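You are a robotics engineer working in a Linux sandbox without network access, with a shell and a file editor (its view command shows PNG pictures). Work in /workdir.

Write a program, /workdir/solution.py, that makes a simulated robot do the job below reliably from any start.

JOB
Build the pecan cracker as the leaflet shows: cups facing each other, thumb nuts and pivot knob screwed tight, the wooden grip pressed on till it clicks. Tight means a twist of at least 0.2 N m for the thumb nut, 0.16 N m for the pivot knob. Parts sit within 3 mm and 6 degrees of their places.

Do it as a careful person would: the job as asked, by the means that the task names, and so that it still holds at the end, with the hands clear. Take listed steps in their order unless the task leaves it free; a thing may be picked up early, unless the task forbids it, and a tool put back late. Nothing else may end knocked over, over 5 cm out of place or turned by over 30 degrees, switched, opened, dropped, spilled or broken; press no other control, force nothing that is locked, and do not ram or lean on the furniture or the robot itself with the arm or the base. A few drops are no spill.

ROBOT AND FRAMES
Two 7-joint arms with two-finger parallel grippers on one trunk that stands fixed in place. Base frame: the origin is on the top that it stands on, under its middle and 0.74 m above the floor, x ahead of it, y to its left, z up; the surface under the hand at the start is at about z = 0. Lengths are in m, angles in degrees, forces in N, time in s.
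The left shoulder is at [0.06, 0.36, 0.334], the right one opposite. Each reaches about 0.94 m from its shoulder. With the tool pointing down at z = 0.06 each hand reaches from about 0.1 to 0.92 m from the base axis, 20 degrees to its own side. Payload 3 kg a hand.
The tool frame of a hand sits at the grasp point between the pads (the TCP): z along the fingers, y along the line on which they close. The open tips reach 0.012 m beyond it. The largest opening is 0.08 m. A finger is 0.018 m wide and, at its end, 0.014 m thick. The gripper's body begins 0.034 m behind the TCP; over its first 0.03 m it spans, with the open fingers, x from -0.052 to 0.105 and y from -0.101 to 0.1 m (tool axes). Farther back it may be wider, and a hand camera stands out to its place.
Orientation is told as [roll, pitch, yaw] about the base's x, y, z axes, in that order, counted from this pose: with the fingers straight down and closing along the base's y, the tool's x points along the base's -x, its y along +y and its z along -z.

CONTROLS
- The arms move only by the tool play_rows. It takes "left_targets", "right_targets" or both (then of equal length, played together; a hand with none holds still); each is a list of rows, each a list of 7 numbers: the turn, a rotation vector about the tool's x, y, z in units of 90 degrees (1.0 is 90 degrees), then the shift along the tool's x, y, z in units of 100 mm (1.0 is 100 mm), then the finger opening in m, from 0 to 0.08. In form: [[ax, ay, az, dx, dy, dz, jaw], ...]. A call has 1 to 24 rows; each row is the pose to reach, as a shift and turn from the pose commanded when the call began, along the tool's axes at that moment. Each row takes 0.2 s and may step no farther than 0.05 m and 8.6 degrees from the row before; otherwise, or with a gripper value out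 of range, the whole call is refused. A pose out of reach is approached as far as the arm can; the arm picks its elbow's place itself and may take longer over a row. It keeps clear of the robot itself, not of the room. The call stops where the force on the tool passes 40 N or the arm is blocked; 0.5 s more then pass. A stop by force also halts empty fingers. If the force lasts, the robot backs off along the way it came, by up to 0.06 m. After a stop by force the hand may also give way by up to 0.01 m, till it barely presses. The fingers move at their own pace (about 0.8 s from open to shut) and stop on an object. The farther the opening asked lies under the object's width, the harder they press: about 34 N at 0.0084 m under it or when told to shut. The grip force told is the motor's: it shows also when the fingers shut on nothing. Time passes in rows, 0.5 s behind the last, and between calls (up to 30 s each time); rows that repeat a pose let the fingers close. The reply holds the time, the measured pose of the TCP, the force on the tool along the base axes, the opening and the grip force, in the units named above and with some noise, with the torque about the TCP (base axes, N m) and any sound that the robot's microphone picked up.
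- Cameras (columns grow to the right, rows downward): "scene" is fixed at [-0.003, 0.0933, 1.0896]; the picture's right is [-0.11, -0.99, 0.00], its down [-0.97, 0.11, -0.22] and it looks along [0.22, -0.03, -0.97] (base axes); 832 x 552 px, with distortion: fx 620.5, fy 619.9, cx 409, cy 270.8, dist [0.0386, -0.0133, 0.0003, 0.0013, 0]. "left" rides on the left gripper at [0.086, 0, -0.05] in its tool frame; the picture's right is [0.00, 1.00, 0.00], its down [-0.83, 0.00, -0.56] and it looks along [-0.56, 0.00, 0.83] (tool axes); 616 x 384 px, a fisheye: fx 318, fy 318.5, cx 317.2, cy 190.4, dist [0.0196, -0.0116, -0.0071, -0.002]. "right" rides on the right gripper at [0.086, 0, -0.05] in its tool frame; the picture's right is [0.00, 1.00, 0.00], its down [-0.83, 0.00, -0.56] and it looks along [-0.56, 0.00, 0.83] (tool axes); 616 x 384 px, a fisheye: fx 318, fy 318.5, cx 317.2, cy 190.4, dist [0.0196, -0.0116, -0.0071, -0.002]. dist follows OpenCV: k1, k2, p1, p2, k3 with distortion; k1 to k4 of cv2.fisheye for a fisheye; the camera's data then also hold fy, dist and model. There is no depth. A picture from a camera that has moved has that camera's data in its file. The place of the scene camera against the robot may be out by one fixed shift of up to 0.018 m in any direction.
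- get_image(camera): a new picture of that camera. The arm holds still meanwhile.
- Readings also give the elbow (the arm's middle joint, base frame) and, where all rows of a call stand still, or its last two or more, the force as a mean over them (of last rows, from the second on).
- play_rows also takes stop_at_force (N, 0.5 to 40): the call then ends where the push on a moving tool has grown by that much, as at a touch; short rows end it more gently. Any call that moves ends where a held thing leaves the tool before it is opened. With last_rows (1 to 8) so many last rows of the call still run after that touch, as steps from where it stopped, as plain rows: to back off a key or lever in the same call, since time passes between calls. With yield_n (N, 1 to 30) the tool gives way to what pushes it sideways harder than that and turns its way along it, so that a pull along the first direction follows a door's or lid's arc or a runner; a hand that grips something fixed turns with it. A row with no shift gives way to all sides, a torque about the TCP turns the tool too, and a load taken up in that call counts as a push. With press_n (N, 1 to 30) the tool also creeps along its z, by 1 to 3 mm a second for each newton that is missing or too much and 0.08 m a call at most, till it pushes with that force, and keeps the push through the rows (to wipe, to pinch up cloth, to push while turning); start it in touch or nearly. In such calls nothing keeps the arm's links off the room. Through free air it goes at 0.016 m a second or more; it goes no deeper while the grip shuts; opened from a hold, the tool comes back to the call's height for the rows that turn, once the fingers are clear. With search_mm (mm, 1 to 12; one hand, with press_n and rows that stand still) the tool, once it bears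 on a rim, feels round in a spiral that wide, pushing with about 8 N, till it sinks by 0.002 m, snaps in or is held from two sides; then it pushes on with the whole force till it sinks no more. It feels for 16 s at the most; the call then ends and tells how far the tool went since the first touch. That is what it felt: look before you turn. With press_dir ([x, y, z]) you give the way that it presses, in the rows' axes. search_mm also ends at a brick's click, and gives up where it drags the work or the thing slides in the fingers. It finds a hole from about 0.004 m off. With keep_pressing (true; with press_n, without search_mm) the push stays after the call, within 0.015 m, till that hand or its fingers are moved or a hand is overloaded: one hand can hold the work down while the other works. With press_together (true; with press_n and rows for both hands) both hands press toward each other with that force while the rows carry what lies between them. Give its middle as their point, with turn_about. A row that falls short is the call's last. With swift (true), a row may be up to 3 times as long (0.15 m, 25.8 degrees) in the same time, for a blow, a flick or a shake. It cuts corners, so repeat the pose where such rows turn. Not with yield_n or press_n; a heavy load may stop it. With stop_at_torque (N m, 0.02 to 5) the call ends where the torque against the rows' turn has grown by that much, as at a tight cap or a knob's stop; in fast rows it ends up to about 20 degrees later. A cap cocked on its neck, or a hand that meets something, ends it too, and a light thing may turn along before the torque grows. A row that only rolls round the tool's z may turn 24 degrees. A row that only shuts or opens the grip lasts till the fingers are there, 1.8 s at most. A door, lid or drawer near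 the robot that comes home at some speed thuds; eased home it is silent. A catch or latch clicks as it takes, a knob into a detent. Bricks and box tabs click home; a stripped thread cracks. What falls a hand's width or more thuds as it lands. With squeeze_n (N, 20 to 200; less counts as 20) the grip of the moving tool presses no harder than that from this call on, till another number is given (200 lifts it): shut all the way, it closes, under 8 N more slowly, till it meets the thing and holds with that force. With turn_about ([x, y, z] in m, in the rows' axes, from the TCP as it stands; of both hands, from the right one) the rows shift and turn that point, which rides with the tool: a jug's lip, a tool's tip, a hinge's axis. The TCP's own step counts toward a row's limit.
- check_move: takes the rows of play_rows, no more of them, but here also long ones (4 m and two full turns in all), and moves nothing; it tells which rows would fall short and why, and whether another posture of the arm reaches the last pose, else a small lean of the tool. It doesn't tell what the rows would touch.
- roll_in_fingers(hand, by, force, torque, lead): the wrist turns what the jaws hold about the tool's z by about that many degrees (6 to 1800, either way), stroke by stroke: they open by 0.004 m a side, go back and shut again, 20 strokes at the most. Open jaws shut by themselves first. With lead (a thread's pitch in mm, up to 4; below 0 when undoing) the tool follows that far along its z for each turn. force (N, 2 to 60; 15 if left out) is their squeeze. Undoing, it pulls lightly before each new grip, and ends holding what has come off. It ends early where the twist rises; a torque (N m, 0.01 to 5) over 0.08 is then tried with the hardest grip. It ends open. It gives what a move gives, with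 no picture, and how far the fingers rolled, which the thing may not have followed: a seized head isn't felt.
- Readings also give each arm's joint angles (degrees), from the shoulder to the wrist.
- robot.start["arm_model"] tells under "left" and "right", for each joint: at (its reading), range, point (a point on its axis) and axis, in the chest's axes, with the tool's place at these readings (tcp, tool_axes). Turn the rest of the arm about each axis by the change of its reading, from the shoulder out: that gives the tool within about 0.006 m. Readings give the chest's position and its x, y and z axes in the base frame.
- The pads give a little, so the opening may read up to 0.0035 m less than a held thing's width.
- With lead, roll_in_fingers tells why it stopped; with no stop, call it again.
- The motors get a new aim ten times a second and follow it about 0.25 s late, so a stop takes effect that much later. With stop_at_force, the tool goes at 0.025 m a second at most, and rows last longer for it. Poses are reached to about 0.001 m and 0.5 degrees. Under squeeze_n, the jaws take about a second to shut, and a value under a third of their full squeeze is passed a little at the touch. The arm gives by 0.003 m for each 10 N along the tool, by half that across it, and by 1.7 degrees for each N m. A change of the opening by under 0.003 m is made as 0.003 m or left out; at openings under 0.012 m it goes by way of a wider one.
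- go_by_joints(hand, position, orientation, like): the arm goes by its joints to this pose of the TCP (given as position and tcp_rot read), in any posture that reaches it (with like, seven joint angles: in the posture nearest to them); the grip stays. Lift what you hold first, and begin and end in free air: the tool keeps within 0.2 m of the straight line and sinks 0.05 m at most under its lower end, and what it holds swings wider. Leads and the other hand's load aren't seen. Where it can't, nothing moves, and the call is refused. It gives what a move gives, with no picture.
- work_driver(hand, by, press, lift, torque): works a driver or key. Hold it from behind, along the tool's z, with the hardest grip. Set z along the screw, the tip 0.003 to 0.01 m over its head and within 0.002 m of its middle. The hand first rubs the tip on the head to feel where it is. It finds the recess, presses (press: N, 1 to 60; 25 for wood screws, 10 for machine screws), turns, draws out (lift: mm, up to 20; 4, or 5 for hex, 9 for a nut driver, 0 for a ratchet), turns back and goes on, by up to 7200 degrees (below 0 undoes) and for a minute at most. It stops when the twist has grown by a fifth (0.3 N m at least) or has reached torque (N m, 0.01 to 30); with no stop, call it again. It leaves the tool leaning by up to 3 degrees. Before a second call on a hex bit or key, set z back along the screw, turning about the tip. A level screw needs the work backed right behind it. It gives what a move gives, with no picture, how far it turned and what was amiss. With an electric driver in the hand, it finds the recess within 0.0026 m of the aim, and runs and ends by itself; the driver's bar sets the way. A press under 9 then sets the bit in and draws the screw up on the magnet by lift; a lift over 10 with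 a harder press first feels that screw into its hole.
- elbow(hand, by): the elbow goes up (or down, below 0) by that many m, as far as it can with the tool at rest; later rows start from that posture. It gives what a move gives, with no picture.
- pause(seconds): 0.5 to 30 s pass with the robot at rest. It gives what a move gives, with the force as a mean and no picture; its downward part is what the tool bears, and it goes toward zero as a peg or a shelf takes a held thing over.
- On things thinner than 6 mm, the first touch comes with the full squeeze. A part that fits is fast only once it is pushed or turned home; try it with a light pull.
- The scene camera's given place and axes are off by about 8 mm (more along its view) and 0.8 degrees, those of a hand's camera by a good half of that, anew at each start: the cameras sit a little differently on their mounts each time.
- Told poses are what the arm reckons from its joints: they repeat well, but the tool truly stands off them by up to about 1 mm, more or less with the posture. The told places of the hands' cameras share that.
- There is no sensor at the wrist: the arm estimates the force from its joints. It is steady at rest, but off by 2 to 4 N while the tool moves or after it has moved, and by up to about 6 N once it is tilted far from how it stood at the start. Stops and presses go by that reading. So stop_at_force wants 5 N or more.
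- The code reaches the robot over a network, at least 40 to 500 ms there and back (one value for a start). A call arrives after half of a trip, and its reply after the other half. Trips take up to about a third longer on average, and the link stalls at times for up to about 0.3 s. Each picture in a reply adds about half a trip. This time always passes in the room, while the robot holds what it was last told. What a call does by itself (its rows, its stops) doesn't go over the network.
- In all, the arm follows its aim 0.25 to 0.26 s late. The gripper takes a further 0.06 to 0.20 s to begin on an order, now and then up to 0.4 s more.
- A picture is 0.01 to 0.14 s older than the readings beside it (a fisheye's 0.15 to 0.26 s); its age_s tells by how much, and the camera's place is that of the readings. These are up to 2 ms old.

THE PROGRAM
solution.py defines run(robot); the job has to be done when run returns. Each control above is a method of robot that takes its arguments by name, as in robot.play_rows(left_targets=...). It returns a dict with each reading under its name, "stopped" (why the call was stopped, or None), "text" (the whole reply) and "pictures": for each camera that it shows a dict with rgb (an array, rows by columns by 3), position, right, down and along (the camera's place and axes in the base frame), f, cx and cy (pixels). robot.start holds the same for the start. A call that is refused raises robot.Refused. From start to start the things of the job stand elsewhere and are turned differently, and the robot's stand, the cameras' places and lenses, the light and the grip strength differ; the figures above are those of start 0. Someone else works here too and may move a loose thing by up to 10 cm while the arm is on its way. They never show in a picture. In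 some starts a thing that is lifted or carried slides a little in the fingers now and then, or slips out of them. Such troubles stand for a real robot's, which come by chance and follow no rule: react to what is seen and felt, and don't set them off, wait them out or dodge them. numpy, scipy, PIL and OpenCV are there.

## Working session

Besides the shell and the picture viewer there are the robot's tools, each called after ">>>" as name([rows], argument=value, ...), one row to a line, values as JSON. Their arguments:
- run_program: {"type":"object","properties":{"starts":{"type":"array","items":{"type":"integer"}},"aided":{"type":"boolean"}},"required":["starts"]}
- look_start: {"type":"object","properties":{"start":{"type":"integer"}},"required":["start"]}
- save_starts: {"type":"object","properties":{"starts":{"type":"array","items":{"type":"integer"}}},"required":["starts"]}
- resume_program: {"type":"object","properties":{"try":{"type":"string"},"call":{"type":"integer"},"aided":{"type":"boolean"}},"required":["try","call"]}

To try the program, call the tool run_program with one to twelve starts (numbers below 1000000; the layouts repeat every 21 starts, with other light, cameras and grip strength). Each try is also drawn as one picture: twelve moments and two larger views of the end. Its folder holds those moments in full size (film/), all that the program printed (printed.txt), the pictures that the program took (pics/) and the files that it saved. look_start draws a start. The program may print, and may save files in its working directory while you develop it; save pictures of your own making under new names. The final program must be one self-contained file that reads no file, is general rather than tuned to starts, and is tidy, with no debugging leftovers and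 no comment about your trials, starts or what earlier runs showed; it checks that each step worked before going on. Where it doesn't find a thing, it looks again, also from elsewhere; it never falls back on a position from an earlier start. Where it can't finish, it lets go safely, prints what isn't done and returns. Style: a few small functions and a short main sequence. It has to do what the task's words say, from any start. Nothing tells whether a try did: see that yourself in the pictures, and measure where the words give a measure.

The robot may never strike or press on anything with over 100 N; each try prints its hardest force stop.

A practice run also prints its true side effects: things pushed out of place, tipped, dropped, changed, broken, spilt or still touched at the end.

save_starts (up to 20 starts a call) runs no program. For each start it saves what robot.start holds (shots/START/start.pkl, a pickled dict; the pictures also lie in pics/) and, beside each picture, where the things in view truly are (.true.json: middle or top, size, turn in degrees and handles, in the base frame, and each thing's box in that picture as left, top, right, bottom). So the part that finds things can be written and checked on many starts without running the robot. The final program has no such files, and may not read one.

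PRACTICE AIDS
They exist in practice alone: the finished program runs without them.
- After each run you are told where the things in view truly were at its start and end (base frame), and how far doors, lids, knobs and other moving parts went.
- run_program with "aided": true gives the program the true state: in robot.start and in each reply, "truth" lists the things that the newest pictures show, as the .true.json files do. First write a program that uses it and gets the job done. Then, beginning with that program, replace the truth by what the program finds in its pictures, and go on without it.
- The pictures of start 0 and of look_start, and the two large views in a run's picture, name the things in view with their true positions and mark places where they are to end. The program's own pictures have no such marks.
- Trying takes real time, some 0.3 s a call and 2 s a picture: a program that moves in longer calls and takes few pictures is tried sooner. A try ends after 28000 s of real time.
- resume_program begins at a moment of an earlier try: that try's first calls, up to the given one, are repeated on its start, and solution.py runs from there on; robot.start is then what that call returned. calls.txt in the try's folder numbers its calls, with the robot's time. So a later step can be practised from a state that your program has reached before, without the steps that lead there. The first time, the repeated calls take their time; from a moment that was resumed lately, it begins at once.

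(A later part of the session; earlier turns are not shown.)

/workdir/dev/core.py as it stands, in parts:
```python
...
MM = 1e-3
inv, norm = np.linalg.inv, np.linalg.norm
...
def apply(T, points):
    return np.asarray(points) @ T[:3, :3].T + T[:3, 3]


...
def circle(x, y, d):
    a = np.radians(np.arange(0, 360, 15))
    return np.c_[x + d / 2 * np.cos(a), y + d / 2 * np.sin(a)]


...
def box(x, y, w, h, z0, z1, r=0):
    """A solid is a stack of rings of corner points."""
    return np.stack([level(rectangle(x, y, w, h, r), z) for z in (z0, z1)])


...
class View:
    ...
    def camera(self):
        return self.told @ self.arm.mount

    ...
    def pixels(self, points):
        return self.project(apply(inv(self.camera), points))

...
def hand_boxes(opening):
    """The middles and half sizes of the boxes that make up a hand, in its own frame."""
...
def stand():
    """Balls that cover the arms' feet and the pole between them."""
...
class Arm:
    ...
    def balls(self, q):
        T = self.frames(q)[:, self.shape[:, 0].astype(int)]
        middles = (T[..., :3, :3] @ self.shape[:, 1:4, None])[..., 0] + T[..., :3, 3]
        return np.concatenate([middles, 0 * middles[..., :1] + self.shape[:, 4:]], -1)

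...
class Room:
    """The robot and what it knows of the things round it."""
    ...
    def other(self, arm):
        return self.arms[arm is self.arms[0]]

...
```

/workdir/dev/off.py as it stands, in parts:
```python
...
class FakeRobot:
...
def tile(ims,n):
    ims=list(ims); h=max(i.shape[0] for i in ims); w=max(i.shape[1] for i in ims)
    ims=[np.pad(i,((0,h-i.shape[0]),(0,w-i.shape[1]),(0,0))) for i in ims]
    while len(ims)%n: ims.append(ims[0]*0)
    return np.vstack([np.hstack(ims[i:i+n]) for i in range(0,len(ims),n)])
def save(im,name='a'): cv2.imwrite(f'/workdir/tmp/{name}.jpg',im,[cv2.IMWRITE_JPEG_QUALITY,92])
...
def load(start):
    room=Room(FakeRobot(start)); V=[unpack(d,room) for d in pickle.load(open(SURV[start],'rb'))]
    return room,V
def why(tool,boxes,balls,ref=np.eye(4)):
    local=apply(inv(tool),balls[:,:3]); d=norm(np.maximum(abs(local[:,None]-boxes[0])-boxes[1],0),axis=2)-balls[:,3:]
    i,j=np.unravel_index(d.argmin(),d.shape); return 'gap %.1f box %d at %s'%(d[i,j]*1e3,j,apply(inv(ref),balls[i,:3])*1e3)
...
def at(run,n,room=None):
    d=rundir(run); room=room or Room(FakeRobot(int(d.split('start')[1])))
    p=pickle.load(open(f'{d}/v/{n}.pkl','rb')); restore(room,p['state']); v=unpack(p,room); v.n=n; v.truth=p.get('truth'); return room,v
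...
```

>>> run_program(starts=[8,29], aided=true)

```text
start 8: the program ran to its end; ended at 554 s after 272 calls; force stops 0; side effects: none; picture: runs/024_start8/film.png
truly, at the start (base frame, m): cracker base middle [0.337, -0.162, 0.038], turned -91.0 degrees; shell pan middle [0.371, 0.101, 0.006], turned 1.0 degrees; anvil block middle [0.127, 0.08, 0.016], turned -157.0 degrees; ram bar middle [0.107, -0.123, 0.017], turned -176.0 degrees; keeper plate middle [0.291, 0.074, 0.004], turned 145.0 degrees; pivot spacer middle [0.38, -0.517, 0.01], turned -23.0 degrees; cracker lever middle [0.368, -0.355, 0.013], turned -90.0 degrees; toggle link middle [0.238, -0.559, 0.004], turned -129.0 degrees; shell guard middle [0.488, 0.075, 0.029], turned -52.0 degrees; thumb nut middle [0.245, 0.219, 0.007], turned 21.0 degrees; thumb nut middle [0.482, -0.043, 0.007], turned -129.0 degrees; thumb nut middle [0.402, 0.224, 0.007], turned 135.0 degrees; pivot knob middle [0.312, -0.414, 0.008], turned 112.0 degrees; lever grip middle [0.239, -0.399, 0.014], turned -8.0 degrees; leaflet middle [0.653, -0.203, 0.133], turned -89.0 degrees
truly, at the end (base frame, m): cracker base middle [0.337, -0.162, 0.038], turned -91.0 degrees; shell pan middle [0.371, 0.101, 0.006], turned 1.0 degrees; anvil block middle [0.121, 0.114, 0.016], turned 154.0 degrees; ram bar middle [0.107, -0.123, 0.017], turned -176.0 degrees; keeper plate middle [0.291, 0.074, 0.004], turned 145.0 degrees; cracker lever middle [0.368, -0.355, 0.013], turned -90.0 degrees; shell guard middle [0.488, 0.075, 0.029], turned -52.0 degrees; thumb nut middle [0.245, 0.219, 0.007], turned 21.0 degrees; thumb nut middle [0.482, -0.043, 0.007], turned -129.0 degrees; thumb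 nut middle [0.402, 0.224, 0.007], turned 135.0 degrees; pivot knob middle [0.312, -0.414, 0.008], turned 112.0 degrees

start 29: the program ran to its end; ended at 285 s after 160 calls; force stops 0; side effects: none; picture: runs/024_start29/film.png
truly, at the start (base frame, m): cracker base middle [0.337, -0.162, 0.038], turned -91.0 degrees; shell pan middle [0.371, 0.101, 0.006], turned 1.0 degrees; anvil block middle [0.127, 0.08, 0.016], turned -157.0 degrees; ram bar middle [0.107, -0.123, 0.017], turned -176.0 degrees; keeper plate middle [0.291, 0.074, 0.004], turned 145.0 degrees; pivot spacer middle [0.38, -0.517, 0.01], turned -23.0 degrees; cracker lever middle [0.368, -0.355, 0.013], turned -90.0 degrees; toggle link middle [0.238, -0.559, 0.004], turned -129.0 degrees; shell guard middle [0.488, 0.075, 0.029], turned -52.0 degrees; thumb nut middle [0.245, 0.219, 0.007], turned 21.0 degrees; thumb nut middle [0.482, -0.043, 0.007], turned -129.0 degrees; thumb nut middle [0.402, 0.224, 0.007], turned 135.0 degrees; pivot knob middle [0.312, -0.414, 0.008], turned 112.0 degrees; lever grip middle [0.239, -0.399, 0.014], turned -8.0 degrees; leaflet middle [0.653, -0.203, 0.133], turned -89.0 degrees
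truly, at the end (base frame, m): cracker base middle [0.337, -0.162, 0.038], turned -91.0 degrees; shell pan middle [0.371, 0.101, 0.006], turned 1.0 degrees; anvil block middle [0.055, 0.069, 0.016], turned 171.0 degrees; keeper plate middle [0.291, 0.074, 0.004], turned 145.0 degrees; pivot spacer middle [0.38, -0.517, 0.01], turned -23.0 degrees; cracker lever middle [0.368, -0.355, 0.013], turned -90.0 degrees; shell guard middle [0.488, 0.075, 0.029], turned -52.0 degrees; thumb nut middle [0.245, 0.219, 0.007], turned 21.0 degrees; thumb nut middle [0.482, -0.043, 0.007], turned -129.0 degrees; thumb nut middle [0.402, 0.224, 0.007], turned 135.0 degrees; pivot knob middle [0.312, -0.414, 0.008], turned 112.0 degrees
```

```bash
cd /workdir/dev && export OPENBLAS_NUM_THREADS=1 && cat > t7.py <<'E'
from off import *
import re
rows=[]
for f in sorted(glob.glob('/workdir/runs/024*/probe.pkl')):
    room=Room(FakeRobot(8))
    for k,p in enumerate(pickle.load(open(f,'rb'))):
        arm=room.arms[p['side']]; o=room.other(arm); q=p['q']; T=p['tool']
        ob=o.balls(p['other'][None])[0]; b=arm.balls(q[None])[0]; j=arm.shape[:,0]; own=b[j==1]
        def near(obs,lo=3):
            D=cdist(b[j>=lo,:3],obs[:,:3])-obs[:,3]-b[j>=lo,3:]; i,k=np.unravel_index(D.argmin(),D.shape)
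            w=why(T,hand_boxes(40),obs).split()
            return '%4.0f j%d h%3.0f b%s'%(D[i,k]*1e3,j[j>=lo][i],float(w[1]),w[3])
        S=room.stand; m=re.findall(r'row \d+: (.*?);',p['text'])
        kind=m[-1][-22:] if m else 'free'
        rows.append('%-22s %s %s tilt%3.0f short%4.0f %s| oth %s| own %s| feet %s| pole %s'%(kind,arm.side[0],str((T[:3,3]*1e3).round().astype(int).tolist()).replace(' ','').ljust(13),np.degrees(np.arccos(-T[2,2])),norm(T[:3,3]-p['B'][:3,3])*1e3,'STOP' if p['stopped'] else '',near(ob),near(own),near(S[abs(S[:,1])>.2]),near(S[abs(S[:,1])<.2])))
print(*sorted(rows),sep='\n')
E
python3 t7.py | sed 's/  */ /g'; grep -c REFUSED ../runs/024*/log.txt; tail -3 ../runs/024_start29/log.txt | cut -c1-300
```

```text
 meet the robot's body l [103,26,45] tilt 20 short 78 | oth 188 j5 h202 b5| own 121 j4 h212 b5| feet 119 j4 h153 b0| pole -4 j5 h -2 b2
 meet the robot's body l [103,26,90] tilt 0 short 78 | oth 208 j5 h195 b5| own 75 j4 h219 b5| feet 55 j4 h205 b5| pole 45 j4 h -4 b1
 meet the robot's body l [105,27,45] tilt 20 short 80 | oth 137 j5 h204 b5| own 131 j4 h240 b5| feet 116 j4 h188 b3| pole 17 j4 h-16 b5
 meet the robot's body l [106,27,44] tilt 0 short 81 | oth 211 j5 h205 b5| own 85 j4 h225 b5| feet 72 j4 h178 b0| pole 45 j4 h -2 b0
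 meet the robot's body l [106,27,90] tilt 0 short 81 | oth 208 j5 h188 b5| own 72 j4 h184 b5| feet 55 j4 h164 b0| pole 45 j4 h -4 b3
 meet the robot's body l [108,28,45] tilt 20 short 83 | oth 184 j4 h237 b3| own 142 j5 h224 b5| feet 141 j5 h174 b5| pole -8 j4 h -2 b0
 meet the robot's body l [132,36,45] tilt 20 short 109 | oth 187 j4 h253 b3| own 110 j5 h204 b5| feet 140 j5 h165 b5| pole 61 j5 h -2 b1
 meet the robot's body l [136,234,45] tilt 40 short 65 | oth 320 j4 h376 b5| own 54 j4 h126 b3| feet 42 j4 h 29 b3| pole 138 j4 h 98 b1
 meet the robot's body l [168,306,90] tilt 40 short 58 | oth 254 j4 h459 b1| own -12 j4 h 48 b3| feet 46 j4 h 3 b3| pole -8 j4 h195 b0
 meet the robot's body l [191,389,90] tilt 40 short 72 | oth 230 j4 h537 b1| own -12 j4 h 65 b3| feet 49 j4 h 21 b3| pole -3 j4 h278 b0
 meet the robot's body l [231,393,46] tilt 40 short 112 | oth 464 j3 h523 b5| own 47 j4 h134 b5| feet 43 j4 h 28 b0| pole 275 j4 h260 b5
 meet the robot's body l [62,10,90] tilt 0 short 34 | oth 192 j5 h163 b5| own 83 j4 h196 b5| feet 65 j4 h179 b0| pole 27 j4 h -2 b10
 meet the robot's body l [62,12,89] tilt 0 short 34 | oth 193 j5 h165 b5| own 82 j4 h194 b5| feet 65 j4 h177 b0| pole 28 j5 h -2 b11
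 meet the robot's body l [63,12,90] tilt 0 short 36 | oth 196 j5 h167 b5| own 78 j4 h190 b5| feet 62 j4 h175 b0| pole 29 j4 h -2 b3
 meet the robot's body l [67,13,45] tilt 40 short 39 | oth 161 j4 h203 b5| own 128 j4 h217 b5| feet 138 j4 h152 b0| pole 67 j5 h 2 b6
 meet the robot's body l [77,17,45] tilt 0 short 50 | oth 202 j5 h192 b5| own 90 j4 h218 b5| feet 76 j4 h159 b0| pole 29 j4 h -2 b1
 meet the robot's body l [79,18,46] tilt 0 short 52 | oth 202 j5 h206 b5| own 89 j4 h225 b5| feet 75 j4 h165 b3| pole 35 j4 h -2 b0
 meet the robot's body l [81,19,44] tilt 0 short 54 | oth 203 j5 h195 b5| own 89 j4 h218 b5| feet 75 j4 h164 b0| pole 32 j4 h -2 b0
 meet the robot's body l [87,20,45] tilt 20 short 61 | oth 157 j5 h187 b5| own 118 j4 h241 b3| feet 108 j4 h186 b0| pole 5 j4 h -2 b0
 meet the robot's body l [89,21,45] tilt 40 short 62 | oth 209 j4 h253 b3| own 97 j5 h222 b5| feet 75 j5 h132 b5| pole 38 j4 h -2 b0
 meet the robot's body l [94,22,45] tilt 20 short 68 | oth 157 j5 h188 b5| own 122 j4 h206 b5| feet 125 j4 h173 b0| pole 10 j5 h-13 b5
 meet the robot's body r [110,28,90] tilt 0 short 85 | oth 153 j5 h161 b3| own 85 j4 h224 b5| feet 103 j4 h157 b3| pole 47 j4 h -2 b8
 meet the robot's body r [112,29,46] tilt 20 short 87 | oth 226 j5 h200 b3| own 66 j4 h219 b5| feet 86 j4 h186 b0| pole 37 j5 h-14 b5
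 meet the robot's body r [113,28,90] tilt 40 short 88 | oth 203 j4 h189 b3| own 130 j5 h232 b5| feet 126 j5 h196 b5| pole 14 j4 h -2 b0
 meet the robot's body r [114,30,45] tilt 20 short 89 | oth 228 j5 h197 b3| own 81 j4 h233 b5| feet 86 j4 h188 b3| pole 38 j5 h-12 b5
 meet the robot's body r [126,34,44] tilt 0 short 102 | oth 154 j5 h195 b5| own 127 j4 h290 b3| feet 108 j4 h189 b2| pole 9 j4 h -2 b0
 meet the robot's body r [127,34,45] tilt 0 short 103 | oth 154 j5 h196 b5| own 127 j4 h290 b3| feet 109 j4 h190 b2| pole 12 j4 h -2 b0
 meet the robot's body r [129,36,46] tilt 0 short 105 | oth 152 j5 h191 b3| own 133 j4 h246 b5| feet 138 j4 h139 b3| pole 64 j5 h -2 b0
 meet the robot's body r [169,202,44] tilt 0 short 111 | oth 16 j5 h 85 b5| own 194 j4 h441 b3| feet 78 j5 h 23 b1| pole 95 j4 h 87 b3
 meet the robot's body r [170,200,45] tilt 0 short 114 | oth 20 j5 h 84 b5| own 194 j4 h427 b5| feet 83 j5 h 25 b1| pole 96 j4 h106 b5
 meet the robot's body r [174,196,45] tilt 0 short 119 | oth 26 j5 h 86 b5| own 194 j4 h453 b5| feet 89 j5 h 26 b0| pole 95 j4 h144 b2
 meet the robot's body r [179,192,45] tilt 0 short 125 | oth 31 j5 h 89 b5| own 193 j4 h436 b5| feet 94 j5 h 27 b0| pole 96 j4 h141 b2
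 meet the robot's body r [184,186,44] tilt 0 short 133 | oth 36 j4 h112 b5| own 195 j3 h388 b5| feet 78 j4 h 29 b3| pole -1 j4 h 89 b1
 meet the robot's body r [187,184,90] tilt 40 short 137 | oth 31 j4 h 49 b5| own 197 j3 h378 b5| feet 85 j5 h 32 b1| pole 46 j4 h 63 b5
 meet the robot's body r [187,305,46] tilt 40 short 77 | oth 35 j4 h103 b3| own 193 j4 h571 b3| feet 56 j4 h 27 b0| pole 133 j3 h252 b3
 meet the robot's body r [212,303,45] tilt 20 short 102 | oth 6 j4 h108 b5| own 194 j3 h540 b3| feet 48 j4 h 27 b0| pole 193 j3 h226 b3
 meet the robot's body r [229,302,45] tilt 0 short 119 | oth 24 j4 h 98 b5| own 195 j3 h520 b5| feet 66 j5 h 18 b5| pole 184 j3 h212 b3
 meet the robot's body r [242,301,45] tilt 0 short 132 | oth 32 j4 h 94 b5| own 195 j3 h520 b5| feet 76 j4 h 27 b1| pole 193 j4 h228 b5
 meet the robot's body r [245,301,45] tilt 0 short 135 | oth 30 j4 h118 b5| own 196 j3 h512 b5| feet 73 j4 h 29 b3| pole 186 j3 h230 b5
 meet the robot's body r [246,301,90] tilt 0 short 136 | oth 34 j4 h 60 b5| own 193 j3 h508 b5| feet 84 j5 h 31 b5| pole 223 j4 h270 b2
 meet the robot's body r [248,302,90] tilt 0 short 138 | oth 14 j4 h 59 b5| own 195 j3 h511 b3| feet 77 j4 h 33 b5| pole 206 j3 h240 b3
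 meet the robot's body r [253,301,45] tilt 0 short 143 | oth 34 j4 h 97 b5| own 195 j3 h522 b3| feet 78 j4 h 31 b1| pole 192 j3 h216 b3
 meet the robot's body r [255,301,45] tilt 0 short 145 | oth 37 j4 h 96 b5| own 195 j3 h562 b5| feet 81 j4 h 32 b0| pole 199 j4 h275 b2
 meet the robot's body r [257,299,44] tilt 0 short 148 | oth 37 j4 h102 b5| own 195 j3 h522 b3| feet 81 j4 h 35 b0| pole 196 j3 h223 b3
 meet the robot's body r [262,398,45] tilt 20 short 143 | oth 56 j4 h113 b5| own 195 j3 h599 b5| feet 63 j4 h 33 b0| pole 185 j3 h299 b5
 meet the robot's body r [266,398,46] tilt 40 short 147 | oth 83 j5 h114 b5| own 200 j3 h600 b5| feet 81 j4 h 31 b1| pole 132 j3 h268 b5
 meet the robot's body r [33,62,90] tilt 0 short 53 | oth 126 j5 h141 b3| own 115 j4 h252 b5| feet 131 j4 h123 b3| pole 1 j4 h 1 b2
 meet the robot's body r [38,68,90] tilt 0 short 61 | oth 116 j5 h108 b5| own 121 j4 h231 b5| feet 138 j4 h121 b0| pole 2 j4 h-10 b5
 meet the robot's body r [45,73,45] tilt 0 short 70 | oth 116 j5 h152 b5| own 153 j4 h278 b5| feet 154 j4 h115 b3| pole 3 j4 h -2 b2
 meet the robot's body r [47,74,45] tilt 0 short 72 | oth 115 j5 h164 b5| own 153 j4 h300 b5| feet 155 j4 h101 b3| pole 6 j4 h -2 b2
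 meet the robot's body r [58,10,89] tilt 0 short 30 | oth 172 j5 h169 b5| own 99 j4 h239 b5| feet 81 j4 h202 b3| pole 8 j4 h-11 b5
 meet the robot's body r [61,11,90] tilt 0 short 33 | oth 171 j5 h146 b5| own 100 j4 h218 b5| feet 81 j4 h190 b5| pole 9 j4 h -9 b5
 meet the robot's body r [64,89,45] tilt 0 short 95 | oth 99 j5 h122 b5| own 161 j4 h286 b5| feet 155 j4 h 91 b0| pole 4 j4 h -2 b1
 meet the robot's body r [68,91,90] tilt 20 short 99 | oth 137 j4 h106 b5| own 142 j4 h265 b5| feet 145 j4 h130 b0| pole 3 j4 h -1 b0
 meet the robot's body r [69,91,45] tilt 20 short 100 | oth 92 j4 h155 b3| own 194 j4 h289 b5| feet 155 j4 h122 b0| pole -7 j5 h -2 b2
 meet the robot's body r [74,15,46] tilt 40 short 46 | oth 148 j4 h194 b5| own 136 j4 h225 b5| feet 150 j4 h163 b0| pole 72 j5 h 2 b0
 meet the robot's body r [74,96,46] tilt 20 short 107 | oth 171 j5 h147 b3| own 133 j4 h329 b5| feet 123 j4 h109 b3| pole 12 j4 h-14 b5
 meet the robot's body r [76,97,90] tilt 20 short 109 | oth 124 j4 h117 b3| own 173 j4 h286 b5| feet 166 j4 h117 b3| pole -17 j4 h 2 b0
 meet the robot's body r [81,18,45] tilt 0 short 54 | oth 166 j5 h164 b5| own 113 j4 h248 b5| feet 97 j4 h166 b0| pole 7 j4 h -2 b0
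 meet the robot's body r [82,103,90] tilt 0 short 118 | oth 80 j5 h 75 b5| own 148 j4 h281 b5| feet 142 j4 h 90 b0| pole 2 j4 h 10 b0
 meet the robot's body r [84,179,45] tilt 20 short 104 | oth 93 j5 h114 b3| own 197 j3 h356 b5| feet 128 j5 h 30 b3| pole 43 j4 h 52 b5
 meet the robot's body r [85,19,44] tilt 0 short 58 | oth 164 j5 h171 b5| own 115 j4 h255 b5| feet 98 j4 h153 b0| pole 5 j4 h -2 b2
 meet the robot's body r [87,107,45] tilt 0 short 124 | oth 78 j5 h118 b5| own 169 j4 h309 b5| feet 143 j5 h118 b5| pole 2 j4 h -2 b0
 meet the robot's body r [88,107,47] tilt 20 short 124 | oth 155 j5 h143 b3| own 193 j4 h278 b5| feet 175 j3 h101 b3| pole 53 j5 h -2 b0
 meet the robot's body r [89,21,45] tilt 0 short 63 | oth 164 j5 h165 b5| own 115 j4 h251 b5| feet 99 j4 h172 b0| pole 6 j4 h -3 b5
 meet the robot's body r [94,111,46] tilt 0 short 132 | oth 75 j5 h104 b5| own 171 j4 h323 b5| feet 140 j5 h 75 b0| pole 1 j4 h -2 b1
(1 is at the shoulder) l [140,230,45] tilt 40 short 70 | oth 340 j4 h400 b5| own 18 j4 h116 b5| feet 45 j4 h 26 b9| pole 168 j4 h118 b0
(1 is at the shoulder) l [150,220,89] tilt 40 short 85 | oth 252 j5 h357 b5| own 33 j4 h 85 b3| feet 32 j4 h 58 b0| pole 95 j5 h 95 b5
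(1 is at the shoulder) l [198,390,45] tilt 40 short 79 | oth 473 j3 h554 b5| own 41 j4 h117 b3| feet 36 j4 h 25 b3| pole 295 j4 h283 b0
(1 is at the shoulder) l [213,392,45] tilt 40 short 94 | oth 521 j3 h603 b3| own 32 j4 h124 b5| feet 45 j4 h 24 b0| pole 378 j3 h338 b3
uld meet the other arm r [145,225,90] tilt 40 short 78 | oth 14 j4 h 61 b3| own 198 j3 h445 b1| feet 79 j4 h 33 b0| pole 157 j4 h128 b0
uld meet the other arm r [155,214,46] tilt 0 short 92 | oth -1 j5 h 86 b5| own 195 j4 h449 b3| feet 62 j5 h 44 b5| pole 95 j3 h106 b3
uld meet the other arm r [156,214,45] tilt 0 short 93 | oth 0 j5 h 93 b5| own 195 j4 h438 b5| feet 62 j5 h 46 b2| pole 97 j4 h100 b1
uld meet the other arm r [179,191,44] tilt 20 short 126 | oth -4 j5 h101 b5| own 198 j3 h439 b3| feet 32 j5 h 20 b5| pole 140 j3 h120 b3
uld meet the other arm r [195,176,90] tilt 40 short 148 | oth 9 j4 h 55 b5| own 194 j3 h410 b3| feet 71 j4 h 38 b1| pole 247 j4 h160 b3
uld meet the other arm r [86,168,90] tilt 0 short 115 | oth 13 j5 h 60 b5| own 187 j4 h375 b5| feet 82 j5 h 33 b3| pole 35 j4 h 88 b2
../runs/024_start29/log.txt:3
../runs/024_start8/log.txt:3
    > 157 285s r play_rows 4x[  0.1  -0.1 -60.9]  @ [129.9 140.3 105.9] [-0.2, 0.0, 123.9] w40.0 F [1.3, 0.1, -1.7] T -0.02  
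real 207 s cpu 15 s
base [ 338. -162.    0.] [  0.   0. -91.]
```

```bash
cd /workdir/dev && export OPENBLAS_NUM_THREADS=1 && grep -h "robot's body" ../runs/024*/log.txt | sed 's/.*@ //; s/ T .*//' | awk '{print}' | python3 -c "
import sys,re
for l in sys.stdin:
    F=[float(x) for x in re.search(r'F \[(.*)\]',l)[1].split(',')]
    if max(map(abs,F))>5: print(l.strip())
"; cat > t8.py <<'E'
from off import *
import re
# points of my pole model that were inside the hand at the stops; and the free space carved out by all stop poses
room=Room(FakeRobot(8)); P=[]
for f in sorted(glob.glob('/workdir/runs/024*/probe.pkl')): P+=[p for p in pickle.load(open(f,'rb'))]
g=np.stack(np.meshgrid(np.arange(-60,300,3),np.arange(-120,460,3),indexing='ij'),-1)
ims=[]
for z in (10,40,70,100,130,170):
    pts=np.c_[g.reshape(-1,2),np.full(g.size//2,z)]*MM; d=np.full(len(pts),1.)
    hb=hand_boxes(40)
    for p in P:
        loc=apply(inv(p['tool']),pts); d=np.minimum(d,norm(np.maximum(abs(loc[:,None]-hb[0])-hb[1],0),axis=2).min(1))
    d=d.reshape(g.shape[:2])*1e3; im=np.dstack([np.where(d==0,0,np.where(d<10,90,np.where(d<20,150,np.where(d<30,200,255))))]*3).astype(np.uint8)
    im=cv2.resize(im,None,fx=3,fy=3,interpolation=0)
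    for s in room.stand[abs(room.stand[:,2]*1e3-z)<6]: cv2.circle(im,(int(s[1]*1e3+120),int(s[0]*1e3+60)),1,(0,0,255),-1)
    im=im[::-1,::-1].copy(); cv2.putText(im,'z=%d'%z,(5,20),0,.7,(255,0,0),2); ims.append(im)
save(tile(ims,3))
E
python3 t8.py
```

```text
[ 87.7 106.9  46.6] [-0.1, 19.9, -61.7] w39.7 F [1.6, 1.7, 6.2]
```

View /workdir/tmp/a.jpg

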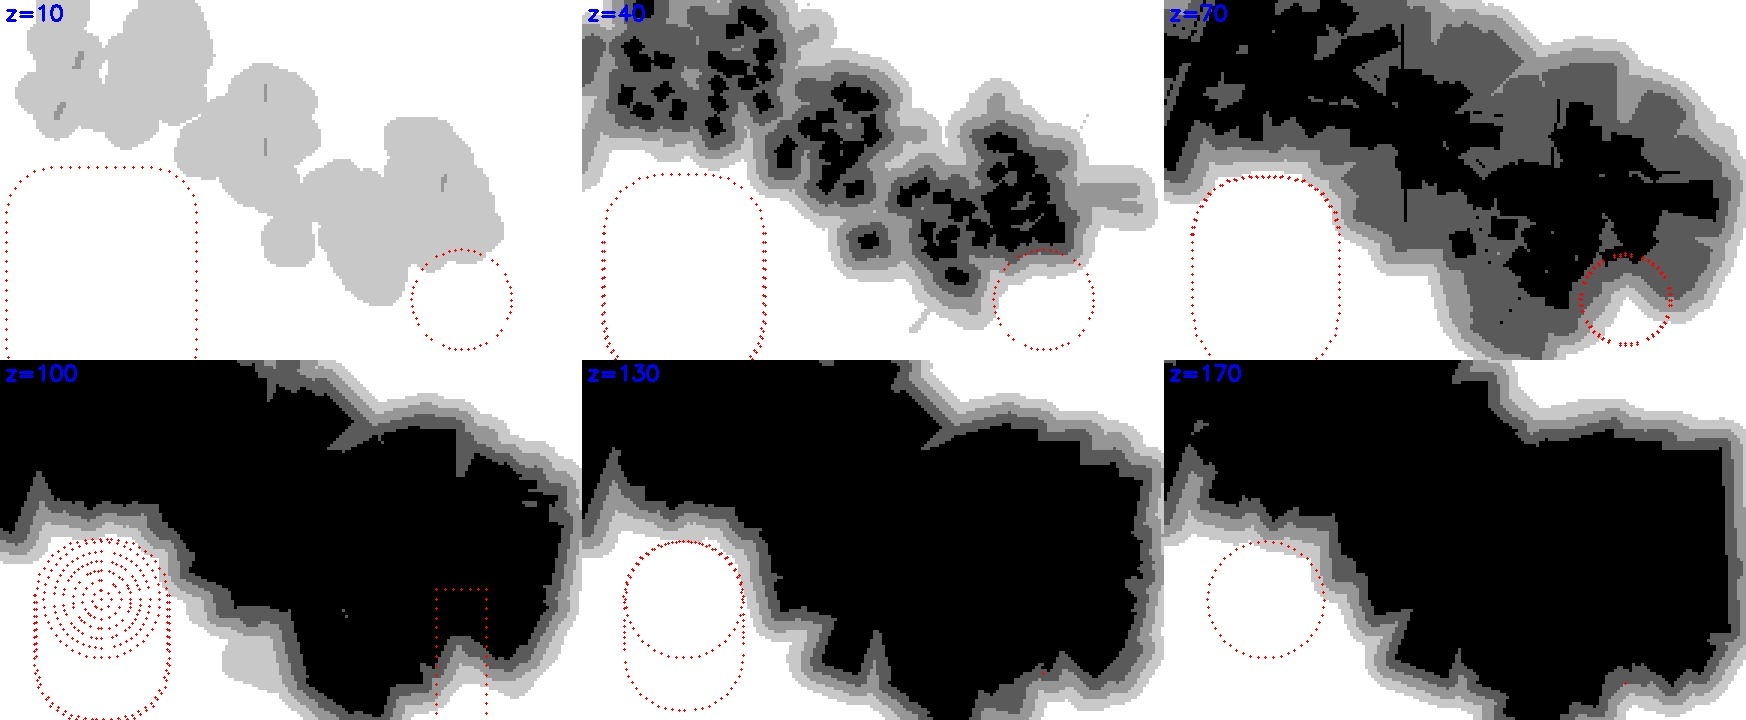

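```bash
cd /workdir/dev && export OPENBLAS_NUM_THREADS=1 && cat > t9.py <<'E'
from off import *
ims=[]
for f in sorted(glob.glob('/workdir/runs/023_start[3]/v/[0-9]*.pkl')+glob.glob('/workdir/runs/023_start1/v/[0-9]*.pkl')+glob.glob('/workdir/runs/023_start10/v/[0-9]*.pkl')):
    d=pickle.load(open(f,'rb')); L=d['lens']; v=np.array([0,0,.08])-L['position']
    c=v@L['along']/norm(v)
    if c>0.72 and norm(v)<.4: ims.append((norm(v)/c**2,f))
ims.sort(); out=[]; seen=[]
for _,f in ims:
    room,v=at(f.split('/')[3],int(f.split('/')[-1][:-4]))
    if any(norm(v.camera[:3,3]-p)<.07 for p in seen): continue
    seen.append(v.camera[:3,3]); im=v.lens['rgb'][:,:,::-1].copy()
    for u in v.pixels(box(-25,0,190,50,88,112).reshape(-1,3)): cv2.circle(im,(int(u[0]),int(u[1])),2,(0,0,255),-1)
    out.append(im[::-1,::-1]); print(f,v.camera[:3,3])
    if len(out)==6: break
save(tile(out,3))
E
python3 t9.py
```

```text
/workdir/runs/023_start3/v/73.pkl [0.19 0.11 0.14]
/workdir/runs/023_start1/v/30.pkl [0.13 0.15 0.32]
/workdir/runs/023_start3/v/60.pkl [ 0.13 -0.15  0.32]
```

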